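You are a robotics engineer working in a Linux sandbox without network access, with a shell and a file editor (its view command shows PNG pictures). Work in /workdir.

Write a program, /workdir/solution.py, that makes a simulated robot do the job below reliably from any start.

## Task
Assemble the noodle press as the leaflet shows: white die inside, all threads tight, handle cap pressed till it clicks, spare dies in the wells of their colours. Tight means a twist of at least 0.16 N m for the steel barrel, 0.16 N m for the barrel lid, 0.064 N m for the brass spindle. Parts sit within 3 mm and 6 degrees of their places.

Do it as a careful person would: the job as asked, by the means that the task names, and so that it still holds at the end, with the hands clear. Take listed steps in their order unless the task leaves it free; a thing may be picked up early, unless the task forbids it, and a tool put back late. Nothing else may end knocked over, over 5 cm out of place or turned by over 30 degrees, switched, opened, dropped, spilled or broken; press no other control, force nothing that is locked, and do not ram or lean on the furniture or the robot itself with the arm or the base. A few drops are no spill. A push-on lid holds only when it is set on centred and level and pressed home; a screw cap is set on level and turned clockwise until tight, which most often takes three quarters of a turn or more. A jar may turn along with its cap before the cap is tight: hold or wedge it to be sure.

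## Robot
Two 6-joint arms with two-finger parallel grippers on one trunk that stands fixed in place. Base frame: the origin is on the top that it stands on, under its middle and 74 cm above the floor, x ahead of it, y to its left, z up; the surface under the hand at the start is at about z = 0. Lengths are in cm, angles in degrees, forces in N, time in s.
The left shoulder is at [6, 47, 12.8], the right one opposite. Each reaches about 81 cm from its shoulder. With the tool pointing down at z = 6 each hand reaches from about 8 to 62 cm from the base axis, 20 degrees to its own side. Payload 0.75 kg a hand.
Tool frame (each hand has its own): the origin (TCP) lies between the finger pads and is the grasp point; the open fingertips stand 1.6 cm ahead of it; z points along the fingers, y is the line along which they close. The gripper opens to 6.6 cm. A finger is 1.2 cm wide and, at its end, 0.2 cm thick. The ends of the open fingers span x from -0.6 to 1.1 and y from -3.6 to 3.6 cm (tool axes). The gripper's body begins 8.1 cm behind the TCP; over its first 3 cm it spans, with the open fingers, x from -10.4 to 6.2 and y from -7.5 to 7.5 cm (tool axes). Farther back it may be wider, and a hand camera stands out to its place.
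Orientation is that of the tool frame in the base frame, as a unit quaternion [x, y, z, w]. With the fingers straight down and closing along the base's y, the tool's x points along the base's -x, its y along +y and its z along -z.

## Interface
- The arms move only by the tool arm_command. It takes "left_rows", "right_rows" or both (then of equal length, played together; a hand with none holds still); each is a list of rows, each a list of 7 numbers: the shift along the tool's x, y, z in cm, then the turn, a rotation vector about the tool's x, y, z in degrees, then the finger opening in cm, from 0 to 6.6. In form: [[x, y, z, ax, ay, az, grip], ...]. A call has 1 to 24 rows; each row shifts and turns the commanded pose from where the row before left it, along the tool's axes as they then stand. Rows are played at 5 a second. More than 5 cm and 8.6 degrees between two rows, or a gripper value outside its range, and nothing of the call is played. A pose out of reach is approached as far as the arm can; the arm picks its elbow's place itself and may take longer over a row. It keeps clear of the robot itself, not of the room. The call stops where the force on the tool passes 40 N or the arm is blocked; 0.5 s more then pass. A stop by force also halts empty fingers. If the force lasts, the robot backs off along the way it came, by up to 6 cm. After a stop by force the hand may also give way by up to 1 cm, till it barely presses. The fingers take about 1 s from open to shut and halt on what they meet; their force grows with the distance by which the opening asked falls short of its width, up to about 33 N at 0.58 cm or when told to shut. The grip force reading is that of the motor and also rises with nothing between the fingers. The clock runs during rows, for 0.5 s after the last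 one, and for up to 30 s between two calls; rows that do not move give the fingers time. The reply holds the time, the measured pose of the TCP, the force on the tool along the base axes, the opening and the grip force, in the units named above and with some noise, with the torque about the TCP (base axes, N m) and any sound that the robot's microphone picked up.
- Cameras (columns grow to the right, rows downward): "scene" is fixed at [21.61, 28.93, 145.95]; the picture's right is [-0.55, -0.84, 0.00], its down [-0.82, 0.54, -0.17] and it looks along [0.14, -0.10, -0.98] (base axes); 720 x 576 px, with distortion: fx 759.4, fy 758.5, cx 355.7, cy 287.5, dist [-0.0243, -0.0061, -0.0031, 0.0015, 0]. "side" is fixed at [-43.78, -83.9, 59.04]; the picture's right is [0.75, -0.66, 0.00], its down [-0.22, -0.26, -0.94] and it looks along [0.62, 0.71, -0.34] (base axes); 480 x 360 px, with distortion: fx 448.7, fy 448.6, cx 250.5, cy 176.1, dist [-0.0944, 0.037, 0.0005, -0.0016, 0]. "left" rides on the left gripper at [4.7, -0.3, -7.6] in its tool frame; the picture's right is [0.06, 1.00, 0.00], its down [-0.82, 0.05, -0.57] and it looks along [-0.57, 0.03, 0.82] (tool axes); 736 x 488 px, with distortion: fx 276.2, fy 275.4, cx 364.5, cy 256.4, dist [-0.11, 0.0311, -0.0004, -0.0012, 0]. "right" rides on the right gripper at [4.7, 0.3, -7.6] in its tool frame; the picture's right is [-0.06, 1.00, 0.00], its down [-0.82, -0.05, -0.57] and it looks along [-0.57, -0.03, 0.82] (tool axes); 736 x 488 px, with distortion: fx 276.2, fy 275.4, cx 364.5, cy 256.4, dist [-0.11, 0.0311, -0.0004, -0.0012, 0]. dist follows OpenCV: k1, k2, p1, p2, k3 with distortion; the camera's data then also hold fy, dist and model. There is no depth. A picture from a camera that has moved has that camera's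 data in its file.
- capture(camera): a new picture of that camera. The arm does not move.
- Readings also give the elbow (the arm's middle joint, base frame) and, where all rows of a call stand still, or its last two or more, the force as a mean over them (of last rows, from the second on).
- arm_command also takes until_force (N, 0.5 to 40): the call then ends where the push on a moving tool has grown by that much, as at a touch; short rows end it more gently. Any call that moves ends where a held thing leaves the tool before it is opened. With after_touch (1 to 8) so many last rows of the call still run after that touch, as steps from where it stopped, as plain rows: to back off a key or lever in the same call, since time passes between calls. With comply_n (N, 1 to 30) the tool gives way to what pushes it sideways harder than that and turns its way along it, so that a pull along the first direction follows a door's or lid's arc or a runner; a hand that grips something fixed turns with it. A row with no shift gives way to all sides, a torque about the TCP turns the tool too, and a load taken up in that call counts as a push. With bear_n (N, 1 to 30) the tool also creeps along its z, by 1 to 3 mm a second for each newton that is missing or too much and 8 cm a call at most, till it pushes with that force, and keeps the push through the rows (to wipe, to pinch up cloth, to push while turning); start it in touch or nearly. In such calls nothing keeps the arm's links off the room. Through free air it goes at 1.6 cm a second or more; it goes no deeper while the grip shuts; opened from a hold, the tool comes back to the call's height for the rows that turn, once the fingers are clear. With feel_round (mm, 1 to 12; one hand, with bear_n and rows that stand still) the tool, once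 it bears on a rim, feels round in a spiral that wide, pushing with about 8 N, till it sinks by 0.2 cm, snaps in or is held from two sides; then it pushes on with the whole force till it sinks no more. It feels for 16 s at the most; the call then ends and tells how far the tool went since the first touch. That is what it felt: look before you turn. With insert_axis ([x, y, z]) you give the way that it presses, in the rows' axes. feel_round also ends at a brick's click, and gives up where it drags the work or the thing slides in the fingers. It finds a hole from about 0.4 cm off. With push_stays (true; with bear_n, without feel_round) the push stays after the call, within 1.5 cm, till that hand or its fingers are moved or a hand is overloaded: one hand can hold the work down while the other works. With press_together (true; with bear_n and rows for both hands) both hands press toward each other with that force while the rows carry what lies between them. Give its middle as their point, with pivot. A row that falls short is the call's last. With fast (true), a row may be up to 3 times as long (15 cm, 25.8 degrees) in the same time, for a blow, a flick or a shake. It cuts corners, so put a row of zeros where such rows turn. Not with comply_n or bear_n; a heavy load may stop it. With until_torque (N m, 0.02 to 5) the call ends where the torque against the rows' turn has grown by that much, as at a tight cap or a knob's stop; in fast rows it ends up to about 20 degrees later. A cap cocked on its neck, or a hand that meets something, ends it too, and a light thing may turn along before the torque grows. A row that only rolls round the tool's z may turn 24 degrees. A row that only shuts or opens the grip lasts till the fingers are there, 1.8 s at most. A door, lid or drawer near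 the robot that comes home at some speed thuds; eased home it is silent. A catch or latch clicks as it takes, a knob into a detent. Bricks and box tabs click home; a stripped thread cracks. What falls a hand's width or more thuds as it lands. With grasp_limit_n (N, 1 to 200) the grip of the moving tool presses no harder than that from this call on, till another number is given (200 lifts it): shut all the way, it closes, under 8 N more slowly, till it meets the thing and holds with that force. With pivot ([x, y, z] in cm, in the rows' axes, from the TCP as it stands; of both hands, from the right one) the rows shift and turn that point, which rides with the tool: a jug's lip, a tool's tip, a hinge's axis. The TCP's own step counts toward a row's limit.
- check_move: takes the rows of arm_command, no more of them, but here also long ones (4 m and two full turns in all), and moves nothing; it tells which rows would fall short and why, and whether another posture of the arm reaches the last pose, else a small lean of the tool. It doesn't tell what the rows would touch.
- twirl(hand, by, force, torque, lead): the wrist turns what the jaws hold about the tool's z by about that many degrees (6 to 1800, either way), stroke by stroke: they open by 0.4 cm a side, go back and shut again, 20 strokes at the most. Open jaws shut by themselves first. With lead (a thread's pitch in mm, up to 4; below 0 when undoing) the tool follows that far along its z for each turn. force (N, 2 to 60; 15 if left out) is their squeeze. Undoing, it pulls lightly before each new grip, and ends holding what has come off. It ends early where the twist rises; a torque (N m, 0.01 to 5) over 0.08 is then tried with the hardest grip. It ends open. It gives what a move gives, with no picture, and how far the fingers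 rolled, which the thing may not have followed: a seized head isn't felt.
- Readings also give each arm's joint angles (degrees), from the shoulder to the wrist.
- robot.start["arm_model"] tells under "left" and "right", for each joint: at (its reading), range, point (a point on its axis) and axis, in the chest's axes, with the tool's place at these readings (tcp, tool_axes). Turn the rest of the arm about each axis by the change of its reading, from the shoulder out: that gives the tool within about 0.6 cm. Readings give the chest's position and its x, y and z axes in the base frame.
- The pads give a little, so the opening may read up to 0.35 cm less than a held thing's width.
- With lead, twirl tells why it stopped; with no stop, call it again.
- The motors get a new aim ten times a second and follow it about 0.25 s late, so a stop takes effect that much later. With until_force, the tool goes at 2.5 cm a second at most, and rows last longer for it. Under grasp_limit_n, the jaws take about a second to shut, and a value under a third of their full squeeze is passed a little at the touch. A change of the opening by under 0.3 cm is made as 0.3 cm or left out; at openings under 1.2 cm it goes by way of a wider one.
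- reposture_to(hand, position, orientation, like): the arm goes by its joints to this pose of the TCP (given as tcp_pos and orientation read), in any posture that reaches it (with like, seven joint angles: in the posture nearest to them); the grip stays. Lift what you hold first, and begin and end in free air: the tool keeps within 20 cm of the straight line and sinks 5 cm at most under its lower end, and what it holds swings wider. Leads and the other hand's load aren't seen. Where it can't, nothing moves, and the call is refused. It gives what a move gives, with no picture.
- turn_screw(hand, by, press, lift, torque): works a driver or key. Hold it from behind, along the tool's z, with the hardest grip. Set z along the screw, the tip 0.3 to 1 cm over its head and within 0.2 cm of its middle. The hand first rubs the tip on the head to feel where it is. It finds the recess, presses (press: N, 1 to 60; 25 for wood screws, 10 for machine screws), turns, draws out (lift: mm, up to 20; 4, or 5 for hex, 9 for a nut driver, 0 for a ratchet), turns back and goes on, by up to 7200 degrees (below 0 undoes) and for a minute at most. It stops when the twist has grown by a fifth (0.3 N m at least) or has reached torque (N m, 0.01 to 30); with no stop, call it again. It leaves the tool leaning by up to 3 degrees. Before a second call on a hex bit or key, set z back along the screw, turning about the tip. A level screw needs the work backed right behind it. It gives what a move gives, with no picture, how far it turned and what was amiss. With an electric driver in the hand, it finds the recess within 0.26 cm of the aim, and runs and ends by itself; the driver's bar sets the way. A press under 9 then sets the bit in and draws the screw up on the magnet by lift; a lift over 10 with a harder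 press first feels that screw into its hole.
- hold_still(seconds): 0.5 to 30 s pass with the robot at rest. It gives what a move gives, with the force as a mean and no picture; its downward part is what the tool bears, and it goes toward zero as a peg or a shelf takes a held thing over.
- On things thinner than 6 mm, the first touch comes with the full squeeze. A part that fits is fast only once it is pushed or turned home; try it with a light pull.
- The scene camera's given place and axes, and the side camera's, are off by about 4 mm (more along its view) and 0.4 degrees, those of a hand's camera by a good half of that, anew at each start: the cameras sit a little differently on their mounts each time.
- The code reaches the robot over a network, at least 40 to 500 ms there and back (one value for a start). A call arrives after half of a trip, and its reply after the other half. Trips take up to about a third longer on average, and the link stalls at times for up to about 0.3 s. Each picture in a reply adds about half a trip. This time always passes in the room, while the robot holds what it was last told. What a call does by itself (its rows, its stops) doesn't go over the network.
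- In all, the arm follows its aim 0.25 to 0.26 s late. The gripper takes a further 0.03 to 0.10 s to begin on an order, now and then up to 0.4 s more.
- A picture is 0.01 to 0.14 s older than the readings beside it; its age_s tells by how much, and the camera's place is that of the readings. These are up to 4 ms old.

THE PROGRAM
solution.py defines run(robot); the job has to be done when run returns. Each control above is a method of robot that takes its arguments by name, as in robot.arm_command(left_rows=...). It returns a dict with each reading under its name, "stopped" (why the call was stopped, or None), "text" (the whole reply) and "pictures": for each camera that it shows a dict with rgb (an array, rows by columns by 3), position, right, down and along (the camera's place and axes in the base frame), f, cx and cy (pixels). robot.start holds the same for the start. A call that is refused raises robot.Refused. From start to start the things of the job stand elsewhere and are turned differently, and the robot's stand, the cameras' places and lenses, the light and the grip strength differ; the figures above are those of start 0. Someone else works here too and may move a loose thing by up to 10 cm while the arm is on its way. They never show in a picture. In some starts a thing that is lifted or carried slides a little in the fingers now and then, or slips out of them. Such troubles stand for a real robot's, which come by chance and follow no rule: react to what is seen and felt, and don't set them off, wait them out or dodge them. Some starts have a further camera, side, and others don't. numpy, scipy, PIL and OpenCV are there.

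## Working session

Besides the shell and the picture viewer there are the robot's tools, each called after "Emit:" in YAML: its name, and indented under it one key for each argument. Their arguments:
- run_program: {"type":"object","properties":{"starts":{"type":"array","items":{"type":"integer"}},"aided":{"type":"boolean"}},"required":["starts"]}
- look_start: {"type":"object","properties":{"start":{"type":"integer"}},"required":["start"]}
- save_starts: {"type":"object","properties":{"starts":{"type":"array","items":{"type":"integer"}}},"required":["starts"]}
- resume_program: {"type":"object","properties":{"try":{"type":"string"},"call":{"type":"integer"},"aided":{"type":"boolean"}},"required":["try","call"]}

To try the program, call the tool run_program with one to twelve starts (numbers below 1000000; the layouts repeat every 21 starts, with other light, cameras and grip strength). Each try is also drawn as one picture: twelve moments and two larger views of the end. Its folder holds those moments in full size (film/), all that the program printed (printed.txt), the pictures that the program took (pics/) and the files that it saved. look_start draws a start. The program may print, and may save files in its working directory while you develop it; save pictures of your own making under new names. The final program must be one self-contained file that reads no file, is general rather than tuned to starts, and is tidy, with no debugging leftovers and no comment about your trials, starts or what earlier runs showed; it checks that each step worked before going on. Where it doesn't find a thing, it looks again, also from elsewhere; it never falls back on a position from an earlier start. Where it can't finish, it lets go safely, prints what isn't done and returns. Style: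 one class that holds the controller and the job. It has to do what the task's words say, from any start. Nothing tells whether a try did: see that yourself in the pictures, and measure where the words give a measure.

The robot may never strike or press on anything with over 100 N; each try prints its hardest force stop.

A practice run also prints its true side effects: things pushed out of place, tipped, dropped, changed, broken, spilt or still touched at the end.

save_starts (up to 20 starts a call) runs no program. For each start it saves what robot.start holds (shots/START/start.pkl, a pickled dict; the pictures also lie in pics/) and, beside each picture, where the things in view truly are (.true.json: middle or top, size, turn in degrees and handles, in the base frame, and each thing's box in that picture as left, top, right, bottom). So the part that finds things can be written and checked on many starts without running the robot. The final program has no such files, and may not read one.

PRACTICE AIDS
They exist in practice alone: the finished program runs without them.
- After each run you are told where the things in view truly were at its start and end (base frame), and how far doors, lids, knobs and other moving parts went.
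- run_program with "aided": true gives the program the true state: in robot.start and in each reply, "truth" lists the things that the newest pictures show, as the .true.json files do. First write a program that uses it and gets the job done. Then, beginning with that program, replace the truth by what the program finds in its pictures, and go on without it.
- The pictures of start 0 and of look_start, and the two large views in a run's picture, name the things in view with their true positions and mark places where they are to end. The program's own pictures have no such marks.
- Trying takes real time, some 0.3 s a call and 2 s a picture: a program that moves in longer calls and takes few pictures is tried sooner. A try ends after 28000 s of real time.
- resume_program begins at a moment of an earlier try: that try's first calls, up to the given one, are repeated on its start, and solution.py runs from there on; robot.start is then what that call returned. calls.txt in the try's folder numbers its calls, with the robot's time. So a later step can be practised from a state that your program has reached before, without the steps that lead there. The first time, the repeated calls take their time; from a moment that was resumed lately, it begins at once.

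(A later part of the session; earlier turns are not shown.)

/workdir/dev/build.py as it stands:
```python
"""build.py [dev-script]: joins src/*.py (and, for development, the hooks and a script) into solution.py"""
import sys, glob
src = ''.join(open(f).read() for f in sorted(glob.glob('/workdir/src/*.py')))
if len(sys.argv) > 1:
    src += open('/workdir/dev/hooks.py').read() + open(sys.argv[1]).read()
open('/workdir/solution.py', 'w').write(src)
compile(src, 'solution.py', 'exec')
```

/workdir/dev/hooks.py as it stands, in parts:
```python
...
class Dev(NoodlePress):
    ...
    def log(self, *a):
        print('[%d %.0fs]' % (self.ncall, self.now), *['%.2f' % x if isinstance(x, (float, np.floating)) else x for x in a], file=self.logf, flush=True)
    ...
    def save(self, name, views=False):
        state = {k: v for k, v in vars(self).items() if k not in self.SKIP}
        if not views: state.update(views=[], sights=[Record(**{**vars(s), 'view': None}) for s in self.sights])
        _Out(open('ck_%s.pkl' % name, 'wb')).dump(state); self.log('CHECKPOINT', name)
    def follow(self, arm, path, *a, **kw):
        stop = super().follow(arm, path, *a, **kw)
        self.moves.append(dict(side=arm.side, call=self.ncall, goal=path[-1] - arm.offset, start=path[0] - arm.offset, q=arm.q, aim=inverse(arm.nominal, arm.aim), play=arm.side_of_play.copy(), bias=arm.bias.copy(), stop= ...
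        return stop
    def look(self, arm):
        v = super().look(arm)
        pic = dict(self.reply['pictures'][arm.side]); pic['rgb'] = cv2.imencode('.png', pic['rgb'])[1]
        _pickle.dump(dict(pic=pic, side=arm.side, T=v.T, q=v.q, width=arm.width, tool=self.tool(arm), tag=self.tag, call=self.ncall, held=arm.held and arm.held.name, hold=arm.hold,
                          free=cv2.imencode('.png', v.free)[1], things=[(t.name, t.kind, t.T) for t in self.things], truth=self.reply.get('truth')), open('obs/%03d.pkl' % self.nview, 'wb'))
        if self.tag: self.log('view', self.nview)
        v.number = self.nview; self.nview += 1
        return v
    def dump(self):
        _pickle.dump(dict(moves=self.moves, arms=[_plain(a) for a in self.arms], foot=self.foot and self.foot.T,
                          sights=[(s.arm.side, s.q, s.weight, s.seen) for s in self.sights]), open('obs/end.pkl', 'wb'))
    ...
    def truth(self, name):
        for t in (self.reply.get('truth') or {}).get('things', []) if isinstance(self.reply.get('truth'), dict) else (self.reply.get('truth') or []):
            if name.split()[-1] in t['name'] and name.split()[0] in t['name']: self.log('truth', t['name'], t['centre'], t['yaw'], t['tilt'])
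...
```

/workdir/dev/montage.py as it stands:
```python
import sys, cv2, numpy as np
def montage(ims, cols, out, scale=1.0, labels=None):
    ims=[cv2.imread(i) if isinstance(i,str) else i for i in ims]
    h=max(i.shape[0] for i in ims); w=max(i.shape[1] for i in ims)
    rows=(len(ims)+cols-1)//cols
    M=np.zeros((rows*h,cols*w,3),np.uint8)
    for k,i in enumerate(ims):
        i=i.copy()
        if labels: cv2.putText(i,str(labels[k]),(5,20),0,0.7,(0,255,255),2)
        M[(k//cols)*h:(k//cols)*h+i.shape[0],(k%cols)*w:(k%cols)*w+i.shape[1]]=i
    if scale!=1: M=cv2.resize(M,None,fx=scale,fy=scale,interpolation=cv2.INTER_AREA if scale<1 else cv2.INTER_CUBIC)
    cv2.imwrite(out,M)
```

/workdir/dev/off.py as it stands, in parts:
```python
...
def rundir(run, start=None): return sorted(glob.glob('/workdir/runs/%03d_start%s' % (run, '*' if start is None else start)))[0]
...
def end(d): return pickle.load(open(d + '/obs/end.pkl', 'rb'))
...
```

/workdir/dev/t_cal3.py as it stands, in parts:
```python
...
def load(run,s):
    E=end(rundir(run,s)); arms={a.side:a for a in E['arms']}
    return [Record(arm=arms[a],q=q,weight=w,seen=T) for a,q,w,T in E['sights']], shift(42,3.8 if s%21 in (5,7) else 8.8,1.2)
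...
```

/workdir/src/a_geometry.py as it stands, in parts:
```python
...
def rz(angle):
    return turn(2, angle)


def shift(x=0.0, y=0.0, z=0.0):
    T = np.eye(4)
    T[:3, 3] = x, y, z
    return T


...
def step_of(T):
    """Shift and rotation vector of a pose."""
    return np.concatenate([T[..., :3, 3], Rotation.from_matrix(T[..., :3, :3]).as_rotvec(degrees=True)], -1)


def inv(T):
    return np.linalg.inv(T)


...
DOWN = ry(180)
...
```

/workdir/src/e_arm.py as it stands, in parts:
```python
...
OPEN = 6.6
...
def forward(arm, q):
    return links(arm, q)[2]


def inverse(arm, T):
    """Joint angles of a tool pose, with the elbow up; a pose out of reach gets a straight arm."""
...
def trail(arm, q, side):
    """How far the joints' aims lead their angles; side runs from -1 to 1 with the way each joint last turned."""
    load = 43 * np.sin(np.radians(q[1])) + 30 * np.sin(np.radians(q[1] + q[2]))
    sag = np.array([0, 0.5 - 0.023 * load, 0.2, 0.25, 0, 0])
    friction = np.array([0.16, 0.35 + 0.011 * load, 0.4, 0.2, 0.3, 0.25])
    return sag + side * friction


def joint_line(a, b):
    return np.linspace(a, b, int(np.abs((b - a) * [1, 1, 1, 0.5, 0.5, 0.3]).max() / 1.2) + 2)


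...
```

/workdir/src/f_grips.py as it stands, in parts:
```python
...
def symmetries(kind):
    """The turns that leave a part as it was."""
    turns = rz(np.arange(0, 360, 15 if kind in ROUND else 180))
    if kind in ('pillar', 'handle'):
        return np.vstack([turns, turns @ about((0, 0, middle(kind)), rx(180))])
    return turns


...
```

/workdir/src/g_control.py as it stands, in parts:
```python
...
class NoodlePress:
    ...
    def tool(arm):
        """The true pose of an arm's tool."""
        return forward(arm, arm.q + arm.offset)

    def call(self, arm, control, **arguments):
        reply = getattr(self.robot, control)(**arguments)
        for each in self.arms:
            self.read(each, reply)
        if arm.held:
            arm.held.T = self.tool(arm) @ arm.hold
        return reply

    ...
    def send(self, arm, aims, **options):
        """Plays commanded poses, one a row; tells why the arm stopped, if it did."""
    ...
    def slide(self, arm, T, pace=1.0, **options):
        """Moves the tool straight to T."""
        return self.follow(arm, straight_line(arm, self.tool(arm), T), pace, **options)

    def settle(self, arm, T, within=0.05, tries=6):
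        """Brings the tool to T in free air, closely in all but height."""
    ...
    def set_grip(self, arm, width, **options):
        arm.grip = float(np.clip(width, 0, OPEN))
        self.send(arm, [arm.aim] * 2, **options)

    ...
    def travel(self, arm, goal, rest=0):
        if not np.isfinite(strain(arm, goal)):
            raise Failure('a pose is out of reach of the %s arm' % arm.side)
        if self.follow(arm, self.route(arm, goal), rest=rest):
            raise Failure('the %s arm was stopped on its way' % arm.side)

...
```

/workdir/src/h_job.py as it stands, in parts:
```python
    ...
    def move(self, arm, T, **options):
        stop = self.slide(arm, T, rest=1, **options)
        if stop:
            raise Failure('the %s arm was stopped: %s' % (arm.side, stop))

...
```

```bash
cd /workdir && grep -v "arm_command {} None\|hold_still\|view" runs/013_start9/log.txt | cut -c1-200 | awk 'NR<40 || NR%4==0 || /truth|\|/'; python3 - <<'E'
import pickle, numpy as np
np.set_printoptions(linewidth=200, suppress=True, precision=2, floatmode='fixed', sign=' ')
R=pickle.load(open('/workdir/runs/013_start9/rec.pkl','rb')); q0=R[0][2]
for i,(t0,t,a,q) in enumerate(R):
    if i%5 in (0,2,4): print('%5.2f %4.1f'%((a-q0)[0],t-t0),(q-R[4][3])*[1,-1,1,1,-1,1])
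E
```

```text
[271 562s] tw -112.6 q -112.99 lag 0.36 z 14.37 [-0.03 -0.01  0.02] 4.97
[272 563s] tw -106.6 q -106.65 lag 0.02 z 14.40 [0.04 0.05 0.02] 4.97
[273 564s] tw -100.6 q -100.76 lag 0.13 z 14.41 [ 0.01 -0.02  0.01] 4.97
[274 565s] tw -94.6 q -95.16 lag 0.53 z 14.42 [0.06 0.04 0.01] 4.97
[275 566s] tw -88.6 q -88.91 lag 0.28 z 14.43 [0.09 0.01 0.04] 4.97
[276 568s] tw -82.6 q -83.07 lag 0.44 z 14.44 [0.05 0.06 0.02] 4.97
[277 569s] tw -76.6 q -76.86 lag 0.23 z 14.57 [-0.09 -0.06  0.03] 4.97
[278 570s] tw -70.6 q -71.06 lag 0.43 z 14.59 [0.08 0.07 0.04] 4.97
[279 571s] tw -64.6 q -64.92 lag 0.28 z 14.58 [0.07 0.07 0.03] 4.97
[280 573s] tw -58.6 q -59.12 lag 0.49 z 14.60 [ 0.   -0.04  0.03] 4.97
[281 573s] truth steel barrel [41.9, 9.1, 13.1] 90.00 0
[282 574s] tw -52.6 q -53.16 lag 0.53 z 14.62 [0.06 0.06 0.03] 4.97
[283 575s] tw -46.6 q -46.88 lag 0.25 z 14.55 [0.08 0.05 0.08] 4.97
[284 576s] tw -45.1 q -45.63 lag 0.50 z 14.76 [-0.05 -0.08  0.05] 4.97
[285 578s] tw -39.1 q -39.42 lag 0.28 z 14.77 [-0.07 -0.06  0.05] 4.97
[286 579s] tw -33.1 q -33.55 lag 0.42 z 14.79 [-0.05  0.03  0.02] 4.97
[287 580s] tw -27.1 q -27.32 lag 0.19 z 14.81 [0.04 0.07 0.02] 4.97
[288 581s] tw -21.1 q -21.50 lag 0.37 z 14.82 [-0.1  -0.08  0.07] 4.97
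[289 583s] tw -19.6 q -19.80 lag 0.16 z 14.74 [-0.08 -0.06  0.06] 4.97
[290 584s] tw -13.6 q -14.14 lag 0.51 z 14.76 [-0.06  0.02  0.03] 4.97
[291 585s] tw -7.6 q -8.05 lag 0.42 z 14.77 [-0.04  0.02  0.05] 4.97
[292 585s] truth steel barrel [42.0, 9.2, 13.3] 39.00 1
[293 586s] tw -1.6 q -1.90 lag 0.27 z 14.78 [-0.03 -0.01  0.06] 4.97
[294 588s] tw 4.4 q 3.81 lag 0.56 z 14.81 [-0.05  0.07  0.02] 4.97
[295 589s] tw 10.4 q 10.12 lag 0.25 z 14.81 [-0.05 -0.04  0.04] 4.97
[296 590s] tw 16.4 q 16.10 lag 0.27 z 14.82 [0.03 0.06 0.04] 4.97
[297 591s] tw 22.4 q 22.21 lag 0.15 z 14.82 [-0.05 -0.04  0.03] 4.97
[298 593s] tw 28.4 q 27.99 lag 0.37 z 14.84 [-0.04  0.    0.03] 4.97
[299 594s] tw 34.4 q 34.13 lag 0.23 z 14.84 [-0.02 -0.03  0.05] 4.97
[300 595s] tw 40.4 q 39.94 lag 0.43 z 14.85 [0.04 0.07 0.04] 4.97
[301 596s] tw 46.4 q 46.07 lag 0.29 z 14.86 [0.01 0.11 0.03] 4.97
[302 598s] tw 52.4 q 52.23 lag 0.13 z 14.85 [-0.05 -0.05  0.02] 4.97
[303 598s] truth steel barrel [42.1, 9.2, 13.4] -22.00 1
[304 599s] tw 58.4 q 57.94 lag 0.43 z 14.86 [0.01 0.08 0.01] 4.97
[305 600s] tw 64.4 q 64.09 lag 0.27 z 14.87 [0.01 0.08 0.01] 4.97
[306 601s] tw 70.4 q 70.15 lag 0.21 z 14.87 [-0.05 -0.07  0.07] 4.97
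[307 603s] tw 71.9 q 71.61 lag 0.25 z 14.89 [0.03 0.03 0.07] 4.97
[308 604s] tw 73.4 q 73.22 lag 0.15 z 14.90 [-0.02  0.    0.03] 4.97
[309 605s] tw 79.4 q 79.12 lag 0.24 z 14.90 [-0.05 -0.06  0.12] 4.97
[310 606s] tw 80.9 q 80.77 lag 0.10 z 14.91 [0.02 0.03 0.03] 4.97
[314 610s] truth steel barrel [42.2, 9.2, 13.4] -55.00 1
[318 615s] tw 91.4 q 91.24 lag 0.13 z 14.89 [-0.01  0.02  0.  ] 4.97
[322 620s] tw 97.4 q 97.08 lag 0.29 z 14.90 [-0.02  0.02  0.04] 4.97
[325 622s] truth steel barrel [42.3, 9.2, 13.5] -69.00 1
[326 624s] tw 101.9 q 101.89 lag -0.02 z 14.90 [0.01 0.04 0.02] 4.97
[330 629s] tw 107.9 q 107.71 lag 0.16 z 14.90 [0.03 0.05 0.03] 4.97
[334 634s] tw 113.9 q 113.68 lag 0.18 z 14.90 [0.03 0.05 0.03] 4.97
[336 635s] truth steel barrel [42.3, 9.1, 13.5] -85.00 1
[338 638s] tw 118.4 q 118.20 lag 0.17 z 14.91 [ 0.01 -0.01  0.05] 4.97
[342 642s] tw 124.4 q 124.20 lag 0.16 z 14.91 [0.05 0.04 0.07] 4.97
[346 647s] tw 130.4 q 130.29 lag 0.07 z 14.91 [0.05 0.04 0.04] 4.97
[347 647s] truth steel barrel [42.3, 9.1, 13.5] -100.00 1
[350 651s] tw 134.9 q 134.91 lag -0.04 z 14.91 [0.01 0.06 0.06] 4.97
[354 656s] tw 140.9 q 140.54 lag 0.33 z 14.91 [0.02 0.08 0.07] 4.97
[358 660s] truth steel barrel [42.3, 9.1, 13.4] -114.00 1
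[362 665s] tw 151.4 q 151.24 lag 0.13 z 14.89 [-0.01  0.    0.05] 4.97
[366 670s] tw 157.4 q 157.21 lag 0.16 z 14.88 [0.03 0.04 0.  ] 4.97
[369 672s] truth steel barrel [42.3, 9.1, 13.4] -129.00 1
[370 674s] tw 161.9 q 161.65 lag 0.22 z 14.87 [0.02 0.03 0.07] 4.97
[373 676s] truth steel barrel [42.3, 9.0, 13.4] -134.00 1
 0.00  0.8 [ 0.06 -0.17 -0.28 -0.05 -0.21  0.04]
 0.00  3.6 [ 0.02 -0.10 -0.25 -0.00 -0.15  0.02]
 0.00 10.8 [ 0.00 -0.00  0.00  0.00 -0.00  0.00]
 0.15  0.8 [-0.02 -0.02 -1.03  0.03 -0.65  0.06]
 0.15  3.5 [-0.01  0.02 -1.20  0.08 -0.76 -0.03]
 0.15 10.8 [ 0.08 -0.17 -1.37  0.03 -0.85  0.05]
-0.15  1.0 [-0.04 -0.13  0.40 -0.04  0.17  0.07]
-0.15  3.7 [-0.10  0.17  0.82  0.01  0.39  0.18]
-0.15 10.9 [-0.10 -0.17 -0.08  0.01 -0.16  0.15]
 0.40  0.8 [ 0.16 -0.11 -0.60  0.15 -0.44  0.19]
 0.40  3.6 [ 0.20 -0.05 -0.37  0.16 -0.28  0.23]
 0.40 10.8 [ 0.27  0.05 -0.11  0.16 -0.12  0.17]
-0.40  0.8 [-0.13 -0.09  0.94 -0.35  0.30  0.04]
-0.40  3.5 [-0.15 -0.16  0.84 -0.40  0.17 -0.00]
-0.40 10.8 [-0.18 -0.00  1.03 -0.51  0.25  0.05]
 1.00  1.1 [-0.00  0.11  0.26  0.22  0.05  0.08]
 1.00  3.8 [ 0.02  0.39  0.55  0.22  0.31 -0.05]
 1.00 11.1 [ 0.10  0.20 -0.02  0.26  0.04  0.03]
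-1.00  1.0 [-1.76 -1.06 -2.11 -1.40 -1.98 -2.07]
-1.00  3.7 [-1.79 -1.38 -2.61 -1.47 -2.26 -2.03]
-1.00 10.9 [-1.84 -1.40 -2.66 -1.58 -2.24 -2.12]
 2.20  0.9 [ 0.36 -1.04 -0.25  0.79 -0.07  0.12]
 2.20  3.6 [ 0.43 -0.82  0.09  0.84  0.14  0.22]
 2.20 10.8 [ 0.50 -0.82 -0.32  0.83 -0.01  0.28]
-2.20  1.1 [-3.76 -4.56 -7.24 -3.29 -5.43 -4.49]
-2.20  3.8 [-3.77 -4.93 -7.93 -3.60 -5.73 -4.76]
-2.20 11.0 [-3.82 -5.52 -9.09 -3.63 -6.28 -4.88]
 0.00  0.8 [-1.89 -4.50 -5.19 -1.46 -3.39 -2.73]
 0.00  3.6 [-1.81 -4.08 -4.49 -1.50 -2.96 -2.64]
 0.00 10.8 [-1.74 -3.93 -4.56 -1.44 -3.08 -2.56]
```

```bash
cd /workdir && head -60 runs/013_start9/log.txt | grep -v "None | $" | cut -c1-300; sed -n 215,232p runs/013_start9/calls.txt; python3 - <<'E'
import sys; sys.path.insert(0,'/workdir/dev')
from off import *
R=pickle.load(open('/workdir/runs/013_start9/rec.pkl','rb')); arm=end(rundir(13))['arms'][0].nominal
print(R[0][2])
for i,(t0,t,a,q) in enumerate(R):
    if i%5 in (0,4): print(step_of(inv(forward(arm,R[0][2]))@forward(arm,a)),step_of(inv(forward(arm,R[4][3]))@forward(arm,q)))
E
```

```text
[271 562s] tw -112.6 q -112.99 lag 0.36 z 14.37 [-0.03 -0.01  0.02] 4.97
[272 563s] tw -106.6 q -106.65 lag 0.02 z 14.40 [0.04 0.05 0.02] 4.97
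[273 564s] tw -100.6 q -100.76 lag 0.13 z 14.41 [ 0.01 -0.02  0.01] 4.97
[274 565s] tw -94.6 q -95.16 lag 0.53 z 14.42 [0.06 0.04 0.01] 4.97
[275 566s] tw -88.6 q -88.91 lag 0.28 z 14.43 [0.09 0.01 0.04] 4.97
[276 568s] tw -82.6 q -83.07 lag 0.44 z 14.44 [0.05 0.06 0.02] 4.97
[277 569s] tw -76.6 q -76.86 lag 0.23 z 14.57 [-0.09 -0.06  0.03] 4.97
[278 570s] tw -70.6 q -71.06 lag 0.43 z 14.59 [0.08 0.07 0.04] 4.97
[279 571s] tw -64.6 q -64.92 lag 0.28 z 14.58 [0.07 0.07 0.03] 4.97
[280 573s] tw -58.6 q -59.12 lag 0.49 z 14.60 [ 0.   -0.04  0.03] 4.97
[281 573s] view 69
[281 573s] truth steel barrel [41.9, 9.1, 13.1] 90.00 0
[282 574s] tw -52.6 q -53.16 lag 0.53 z 14.62 [0.06 0.06 0.03] 4.97
[283 575s] tw -46.6 q -46.88 lag 0.25 z 14.55 [0.08 0.05 0.08] 4.97
[284 576s] tw -45.1 q -45.63 lag 0.50 z 14.76 [-0.05 -0.08  0.05] 4.97
[285 578s] tw -39.1 q -39.42 lag 0.28 z 14.77 [-0.07 -0.06  0.05] 4.97
[286 579s] tw -33.1 q -33.55 lag 0.42 z 14.79 [-0.05  0.03  0.02] 4.97
[287 580s] tw -27.1 q -27.32 lag 0.19 z 14.81 [0.04 0.07 0.02] 4.97
[288 581s] tw -21.1 q -21.50 lag 0.37 z 14.82 [-0.1  -0.08  0.07] 4.97
[289 583s] tw -19.6 q -19.80 lag 0.16 z 14.74 [-0.08 -0.06  0.06] 4.97
215 437.0 s arm_command
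216 437.8 s arm_command
217 438.9 s hold_still
218 440.6 s hold_still
219 443.2 s hold_still
220 447.8 s hold_still
221 448.6 s arm_command
222 449.7 s hold_still
223 451.3 s hold_still
224 453.9 s hold_still
225 458.6 s hold_still
226 459.6 s arm_command
227 460.7 s hold_still
228 462.3 s hold_still
229 464.9 s hold_still
230 469.5 s hold_still
231 470.3 s arm_command
232 471.5 s hold_still
[-45.77  53.87  18.23  -2.46 108.93 174.92]
[ 0.  0.  0.  0. -0.  0.] [ 0.   -0.04  0.02 -0.04 -0.11 -0.  ]
[ 0.  0.  0.  0. -0.  0.] [ 0. -0. -0.  0. -0.  0.]
[ 0.02 -0.18 -0.07  0.13  0.17 -0.05] [-0.05  0.03 -0.49  0.02  0.36  0.12]
[ 0.02 -0.18 -0.07  0.13  0.17 -0.05] [-0.03 -0.07 -0.52  0.02  0.36  0.01]
[-0.02  0.18  0.07 -0.12 -0.17  0.05] [ 0.    0.04  0.32 -0.01 -0.36  0.1 ]
[-0.02  0.18  0.07 -0.12 -0.17  0.05] [-0.03  0.08  0.12  0.03 -0.26  0.25]
[ 0.05 -0.49 -0.19  0.34  0.45 -0.13] [-0.02 -0.19 -0.2   0.15  0.07  0.  ]
[ 0.05 -0.49 -0.19  0.34  0.45 -0.13] [-0.   -0.3  -0.11  0.15  0.07 -0.15]
[-0.06  0.49  0.18 -0.33 -0.45  0.13] [-0.07  0.21  0.55 -0.29 -0.76  0.24]
[-0.06  0.49  0.18 -0.33 -0.45  0.13] [-0.12  0.3   0.51 -0.43 -0.82  0.34]
[ 0.12 -1.23 -0.47  0.85  1.1  -0.32] [-0.04 -0.07  0.03  0.21 -0.08 -0.  ]
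[ 0.12 -1.23 -0.47  0.85  1.1  -0.32] [ 0.   -0.17 -0.2   0.23  0.28 -0.14]
[-0.15  1.22  0.46 -0.81 -1.13  0.33] [-0.39  2.04  0.   -1.17 -1.15  0.23]
[-0.15  1.22  0.46 -0.81 -1.13  0.33] [-0.36  2.17  0.05 -1.32 -1.22  0.34]
[ 0.21 -2.71 -1.03  1.94  2.39 -0.67] [ 0.21 -0.61  0.82  0.8  -0.78 -0.53]
[ 0.21 -2.71 -1.03  1.94  2.39 -0.67] [ 0.23 -0.75  0.58  0.82 -0.42 -0.52]
[-0.39  2.67  1.   -1.72 -2.53  0.75] [-0.65  4.39  0.8  -2.5  -3.36  0.69]
[-0.39  2.67  1.   -1.72 -2.53  0.75] [-0.57  4.55  0.81 -2.76 -3.38  0.58]
[ 0.  0.  0.  0. -0.  0.] [ 0.07  2.13  1.69 -1.   -2.93 -0.28]
[ 0.  0.  0.  0. -0.  0.] [ 0.02  2.    1.46 -1.02 -2.67 -0.27]
```

```bash
cd /workdir
cat > dev/x3.py <<'E'
def run(robot):
    d = Dev(robot, '/workdir/runs/012_start9/ck_s5.pkl'); d.tag = 'job'; arm = d.left; rec = []; tw = []
    try:
        part = d.part('barrel'); part.T = d.foot.T @ shift(0, 0.05, 8.7)
        arm.grip = OPEN
        d.travel(arm, shift(33, 15, 15) @ rz(-20) @ DOWN, rest=1)
        q0 = arm.q + trail(arm, arm.q, 0); sg = np.array([1, -1, 1, 1, -1, 1])
        r = d.call(arm, 'reposture_to', hand='left', position=list(forward(arm.nominal, q0)[:3, 3]), orientation=list(Rotation.from_matrix(forward(arm.nominal, q0)[:3, :3]).as_quat()), like=[float(x) for x in d.reply['left_joint angles']])
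        arm.aim = forward(arm.nominal, q0); arm.bias[:] = 0; d.log('repost', arm.q - q0, r['left_joint angles'], q0)
        for amp in (0, .15, -.15, .3, -.3, .6, -.6, 1.2, -1.2, 2.4, -2.4, 0):
            a = q0 + amp * sg; t0 = d.now
            d.send(arm, [forward(arm.nominal, a)]); rec.append((t0, d.now, a, arm.q, d.reply['left_joint angles']))
            for w in (0.5, 1, 2, 4):
                d.call(arm, 'hold_still', seconds=w); rec.append((t0, d.now, a, arm.q, d.reply['left_joint angles']))
        arm.side_of_play[:] = 0; high = False
        for n in range(4):
            tools = part.T @ symmetries('barrel') @ shift(z=4.3) @ DOWN @ shift(z=-0.3)
            q = inverse(arm, tools); T = tools[np.abs(q[:, 5] + 140).argmin()]
            if n == 0: d.travel(arm, shift(z=4) @ T, rest=1); d.move(arm, T)
            else: d.follow(arm, joint_line(arm.q + arm.offset, inverse(arm, T)), pace=3, rest=1)
            d.settle(arm, T, 0.08); d.set_grip(arm, 0); T = d.tool(arm); a = 0
            while a < 280:
                a += 1.5 if high else 10
                stop = d.slide(arm, shift(z=-0.15 - 0.25 * a / 360) @ T @ rz(a), pace=3, rest=2, free=False); high = high or abs(arm.torque[2]) > 0.11
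                d.log('tw %.1f q %.2f lag %.2f z %.2f' % (a, arm.q[5], inverse(arm.nominal, arm.aim)[5] - arm.q[5], d.tool(arm)[2, 3]), arm.torque, arm.width)
                if stop or abs(arm.torque[2]) > 1.5: break
            d.look(arm); d.truth('steel barrel'); d.truth('press bridge')
            if high: break
            d.set_grip(arm, 6); part.T = shift(z=-0.2) @ part.T; d.save('b%d' % n)
    except Exception: d.log(_tb.format_exc()); print('FAILED')
    finally:
        _pickle.dump(rec, open('rec.pkl', 'wb'))
        d.dump(); print('real %.0f robot %.0f calls %d' % (_time.time() - d.t0, d.now, d.ncall))
E
python3 dev/build.py dev/x3.py
```

```text
(no output)
```

Emit:
resume_program:
  try: "012_start9"
  call: 214
  aided: true

```text
start 9: the program ran to its end; ended at 436 s after 0 calls; force stops 0; side effects: none; picture: runs/014_start9/film.png
truly, at the start (base frame, cm): noodle bowl middle [40.6, 27.3, 3.3], turned 174.0 degrees; steel pillar middle [31.5, 24.8, 4.7], turned -90.0 degrees; steel pillar middle [48.5, 40.6, 4.7], turned -15.0 degrees; press bridge middle [36.7, 44.1, 2.1], turned 52.0 degrees; white noodle die middle [16.8, 36.2, 1.7], turned 122.0 degrees; red noodle die middle [23.0, 10.3, 2.0], turned -58.0 degrees; green noodle die middle [30.6, -15.8, 2.0], turned 24.0 degrees; yellow noodle die middle [49.8, -7.0, 2.0], turned -173.0 degrees; orange piston middle [25.9, 31.3, 3.1], turned -89.0 degrees; cross handle middle [26.3, -23.0, 1.8], turned -167.0 degrees; steel barrel middle [19.5, 23.0, 4.1], turned 172.0 degrees; barrel lid middle [22.5, 2.7, 2.4], turned 83.0 degrees; brass spindle middle [34.5, -5.2, 2.5], turned -7.0 degrees; handle cap middle [36.6, -24.0, 2.0], turned -180.0 degrees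; pastry board middle [34.5, 8.8, 1.7], turned -90.0 degrees; press foot middle [39.1, 8.8, 2.6], turned -90.0 degrees
truly, at the end (base frame, cm): noodle bowl middle [42.0, 8.8, 4.7], turned 96.0 degrees; steel pillar middle [42.0, 16.4, 6.2], turned -42.0 degrees; steel pillar middle [42.1, 1.2, 6.2], turned 32.0 degrees; press bridge middle [42.0, 8.9, 9.3], turned 90.0 degrees; white noodle die middle [41.9, 8.8, 10.5], turned 2.0 degrees; red noodle die middle [23.0, 10.3, 2.0], turned -58.0 degrees; green noodle die middle [30.6, -15.8, 2.0], turned 24.0 degrees; yellow noodle die middle [49.8, -7.0, 2.0], turned -173.0 degrees; orange piston middle [25.9, 31.3, 3.1], turned -89.0 degrees; cross handle middle [26.3, -23.0, 1.8], turned -167.0 degrees; steel barrel middle [42.0, 8.9, 12.8], turned 149.0 degrees; barrel lid middle [22.5, 2.7, 2.4], turned 83.0 degrees; brass spindle middle [34.6, -4.9, 2.5], turned 73.0 degrees; handle cap middle [36.6, -24.0, 2.0], turned -180.0 degrees; press foot middle [39.1, 8.8, 2.6], turned -90.0 degrees; yellow t-shirt middle [31.6, -41.2, 1.2], its own corners (two of the hem, then the upper outer ends) [[19.1, -34.1, 0.2], [20.4, -33.8, 1.2], [29.2, -42.2, 1.6], [29.7, -43.8, 0.5]], the middle of its top edge [21.8, -48.3, 0.9], 25% lying open
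FAILED
real 0 robot 436 calls 214
```

```bash
cd /workdir && grep -v "None | $\|view" runs/014_start9/log.txt | cut -c1-200 | awk '{t=$0; gsub(/[][]/," ",t); n=split(t,f," "); if ($3!="tw" || (f[n-1]>0.1 && NR%3==0) || NR%12==0) print}' | head -90; python3 - <<'E'
import pickle, numpy as np
np.set_printoptions(linewidth=200, suppress=True, precision=2, floatmode='fixed', sign=' ')
R=pickle.load(open('/workdir/runs/014_start9/rec.pkl','rb')); q0=R[0][2]
for i,(t0,t,a,q,j) in enumerate(R):
    if i%5==0: print('%5.2f'%((a-q0)[0]),*[(R[i+k][3]-q0)*[1,-1,1,1,-1,1] for k in (0,2,4)])
E
```

```text
[214 436s] Traceback (most recent call last):
  File "solution.py", line 1455, in run
    d.travel(arm, shift(33, 15, 15) @ rz(-20) @ DOWN, rest=1)
    ~~~~~~~~^^^^^^^^^^^^^^^^^^^^^^^^^^^^^^^^^^^^^^^^^^^^^^^^^
  File "solution.py", line 1006, in travel
    if self.follow(arm, self.route(arm, goal), rest=rest):
                        ~~~~~~~~~~^^^^^^^^^^^
  File "solution.py", line 1000, in route
    raise Failure('there is no clear way for the %s arm' % arm.side)
<run_path>.Failure: there is no clear way for the left arm
Traceback (most recent call last):
  File "<stdin>", line 3, in <module>
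IndexError: list index out of range
```

```bash
cd /workdir && sed -i 's/shift(33, 15, 15) @ rz(-20) @ DOWN/shift(44, 28, 14) @ rz(-20) @ DOWN/' dev/x3.py && python3 dev/build.py dev/x3.py
```

```text
(no output)
```

Emit:
resume_program:
  try: "012_start9"
  call: 214
  aided: true

```text
start 9: the program ran to its end; ended at 721 s after 168 calls; force stops 0; side effects: np barrel is still touched; picture: runs/015_start9/film.png
truly, at the start (base frame, cm): noodle bowl middle [40.6, 27.3, 3.3], turned 174.0 degrees; steel pillar middle [31.5, 24.8, 4.7], turned -90.0 degrees; steel pillar middle [48.5, 40.6, 4.7], turned -15.0 degrees; press bridge middle [36.7, 44.1, 2.1], turned 52.0 degrees; white noodle die middle [16.8, 36.2, 1.7], turned 122.0 degrees; red noodle die middle [23.0, 10.3, 2.0], turned -58.0 degrees; green noodle die middle [30.6, -15.8, 2.0], turned 24.0 degrees; yellow noodle die middle [49.8, -7.0, 2.0], turned -173.0 degrees; orange piston middle [25.9, 31.3, 3.1], turned -89.0 degrees; cross handle middle [26.3, -23.0, 1.8], turned -167.0 degrees; steel barrel middle [19.5, 23.0, 4.1], turned 172.0 degrees; barrel lid middle [22.5, 2.7, 2.4], turned 83.0 degrees; brass spindle middle [34.5, -5.2, 2.5], turned -7.0 degrees; handle cap middle [36.6, -24.0, 2.0], turned -180.0 degrees; pastry board middle [34.5, 8.8, 1.7], turned -90.0 degrees; press foot middle [39.1, 8.8, 2.6], turned -90.0 degrees
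truly, at the end (base frame, cm): noodle bowl middle [42.0, 8.8, 4.7], turned 95.0 degrees; steel pillar middle [42.6, 16.4, 6.3], turned -44.0 degrees; steel pillar middle [41.3, 1.3, 6.3], turned 34.0 degrees; press bridge middle [41.8, 8.9, 9.6], turned 80.0 degrees; white noodle die middle [41.7, 8.8, 10.6], turned -10.0 degrees; red noodle die middle [23.0, 10.3, 2.0], turned -58.0 degrees; green noodle die middle [30.6, -15.8, 2.0], turned 24.0 degrees; yellow noodle die middle [49.8, -7.0, 2.0], turned -173.0 degrees; orange piston middle [25.9, 31.3, 3.1], turned -89.0 degrees; cross handle middle [26.3, -23.0, 1.8], turned -167.0 degrees; steel barrel middle [41.4, 8.9, 12.7], turned -23.0 degrees; barrel lid middle [22.5, 2.7, 2.4], turned 83.0 degrees; brass spindle middle [34.6, -4.9, 2.5], turned 73.0 degrees; handle cap middle [36.6, -24.0, 2.0], turned -180.0 degrees; press foot middle [39.1, 8.8, 2.6], turned -90.0 degrees; pastry board middle [34.5, 8.8, 1.7], turned -90.0 degrees
real 587 robot 720 calls 382
```

```bash
cd /workdir && grep -v "None | $\|view" runs/015_start9/log.txt | cut -c1-200 | awk '{t=$0; gsub(/[][]/," ",t); n=split(t,f," "); if ($3!="tw" || (f[n-1]>0.1 && NR%3==0) || NR%12==0) print}' | head -90; python3 - <<'E'
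import pickle, numpy as np
np.set_printoptions(linewidth=200, suppress=True, precision=2, floatmode='fixed', sign=' ')
R=pickle.load(open('/workdir/runs/015_start9/rec.pkl','rb')); q0=R[0][2]
for i,(t0,t,a,q,j) in enumerate(R):
    if i%5==0: print('%5.2f'%((a-q0)[0]),*[(R[i+k][3]-q0)*[1,-1,1,1,-1,1] for k in (0,2,4)])
E
```

```text
[217 444s] repost [ 0.01  0.7  -0.01 -0.08  0.01 -0.02] [25.4, 15.2, 0.0, 87.3, 1.7, 76.9, 1.8] [-25.47  25.8   76.03  -1.61  76.96  -1.86]
[292 599s] tw 110.0 q -24.20 lag 0.49 z 14.16 [-0.28 -0.03  0.06] 4.91
[304 616s] tw 230.0 q 96.01 lag 0.28 z 14.04 [-0.04  0.01  0.05] 4.91
[310 623s] truth steel barrel [42.1, 8.9, 12.6] -132.00 0
[310 623s] truth press bridge [42.1, 8.9, 9.3] 90.00 0
[311 625s] CHECKPOINT b0
[323 646s] tw 40.0 q -93.80 lag 0.37 z 14.13 [0.12 0.2  0.05] 4.99
[335 663s] tw 160.0 q 26.14 lag 0.42 z 14.04 [-0.11  0.02  0.05] 4.99
[341 672s] tw 220.0 q 85.85 lag 0.72 z 13.99 [0.16 0.2  0.14] 4.99
[344 675s] tw 224.5 q 90.49 lag 0.58 z 13.99 [0.17 0.25 0.16] 4.99
[347 679s] tw 229.0 q 94.81 lag 0.75 z 13.98 [0.15 0.27 0.22] 4.99
[350 682s] tw 233.5 q 99.16 lag 0.90 z 13.98 [ 0.09 -0.01  0.25] 4.99
[353 686s] tw 238.0 q 103.66 lag 0.90 z 13.95 [-0.1  -0.12  0.16] 4.93
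[356 690s] tw 242.5 q 108.14 lag 0.93 z 14.06 [ 0.08 -0.03  0.18] 4.91
[359 693s] tw 247.0 q 112.62 lag 0.94 z 14.13 [ 0.06 -0.07  0.26] 4.91
[362 697s] tw 251.5 q 116.76 lag 1.31 z 14.15 [ 0.04 -0.03  0.32] 4.91
[365 701s] tw 256.0 q 121.36 lag 1.20 z 14.12 [0.   0.   0.29] 4.91
[368 704s] tw 260.5 q 125.32 lag 1.75 z 14.12 [0.15 0.07 0.45] 4.91
[371 708s] tw 265.0 q 129.36 lag 2.21 z 14.08 [-0.11 -0.1   0.6 ] 4.93
[374 712s] tw 269.5 q 135.67 lag 0.39 z 14.10 [-0.1  -0.07  0.16] 4.90
[377 715s] tw 274.0 q 139.40 lag 1.17 z 14.07 [-0.04 -0.15  0.28] 4.82
[380 719s] tw 278.5 q 143.19 lag 1.87 z 14.09 [ 0.02 -0.01  0.41] 4.84
[382 720s] truth steel barrel [41.4, 8.9, 12.7] -23.00 8
[382 720s] truth press bridge [41.8, 8.9, 9.6] 80.00 8
 0.00 [ 0.01 -0.68  0.03 -0.08  0.02 -0.03] [-0.05 -0.65  0.12  0.04  0.06  0.01] [-0.02 -0.74  0.11 -0.02 -0.09  0.04]
 0.15 [ 0.02 -0.74  0.14 -0.02 -0.06 -0.03] [ 0.06 -0.69  0.22 -0.02 -0.02  0.02] [ 0.09 -0.77  0.15  0.07 -0.16  0.02]
-0.15 [-0.04 -0.75  0.18  0.07 -0.15 -0.10] [-0.08 -0.84  0.06  0.04 -0.28 -0.14] [-0.15 -0.84  0.22  0.04 -0.13 -0.09]
 0.30 [ 0.16 -0.85  0.23  0.04 -0.12  0.22] [ 0.26 -0.86  0.37  0.04  0.03  0.32] [ 0.33 -0.73  0.65  0.04  0.17  0.28]
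-0.30 [-0.05 -0.80  0.56 -0.22  0.11 -0.04] [-0.17 -0.80  0.46 -0.22  0.02 -0.17] [-0.25 -0.83  0.36 -0.19  0.06 -0.14]
 0.60 [ 0.35 -0.87  0.52  0.55  0.31  0.30] [ 0.31 -0.78  0.75  0.69  0.54  0.23] [ 0.41 -0.75  0.84  0.66  0.48  0.33]
-0.60 [-0.50 -0.91  0.08 -0.27 -0.46 -0.49] [-0.55 -0.97 -0.07 -0.39 -0.53 -0.52] [-0.56 -1.07 -0.26 -0.50 -0.59 -0.51]
 1.20 [ 0.76 -1.08  1.03  1.12  0.90  0.45] [ 0.87 -0.94  1.36  1.24  1.05  0.53] [ 1.03 -0.74  1.51  1.15  1.15  0.72]
-1.20 [-1.00 -1.33 -0.24 -1.02 -0.87 -0.97] [-1.07 -1.50 -0.59 -1.13 -1.01 -1.13] [-1.10 -1.62 -0.81 -1.25 -1.09 -1.01]
 2.40 [ 2.10  0.06  2.15  1.96  1.97  1.95] [ 2.22  0.27  2.43  2.10  2.14  2.02] [ 2.20  0.46  2.51  2.26  2.23  1.96]
-2.40 [-2.34 -2.50 -1.51 -1.98 -2.07 -2.47] [-2.39 -2.52 -1.58 -2.09 -2.09 -2.39] [-2.44 -2.73 -1.93 -2.09 -2.22 -2.45]
 0.00 [-0.25 -2.48 -0.26 -0.24 -0.56 -0.01] [-0.19 -2.39 -0.26 -0.13 -0.67  0.02] [-0.14 -2.15 -0.01 -0.07 -0.44  0.06]
```

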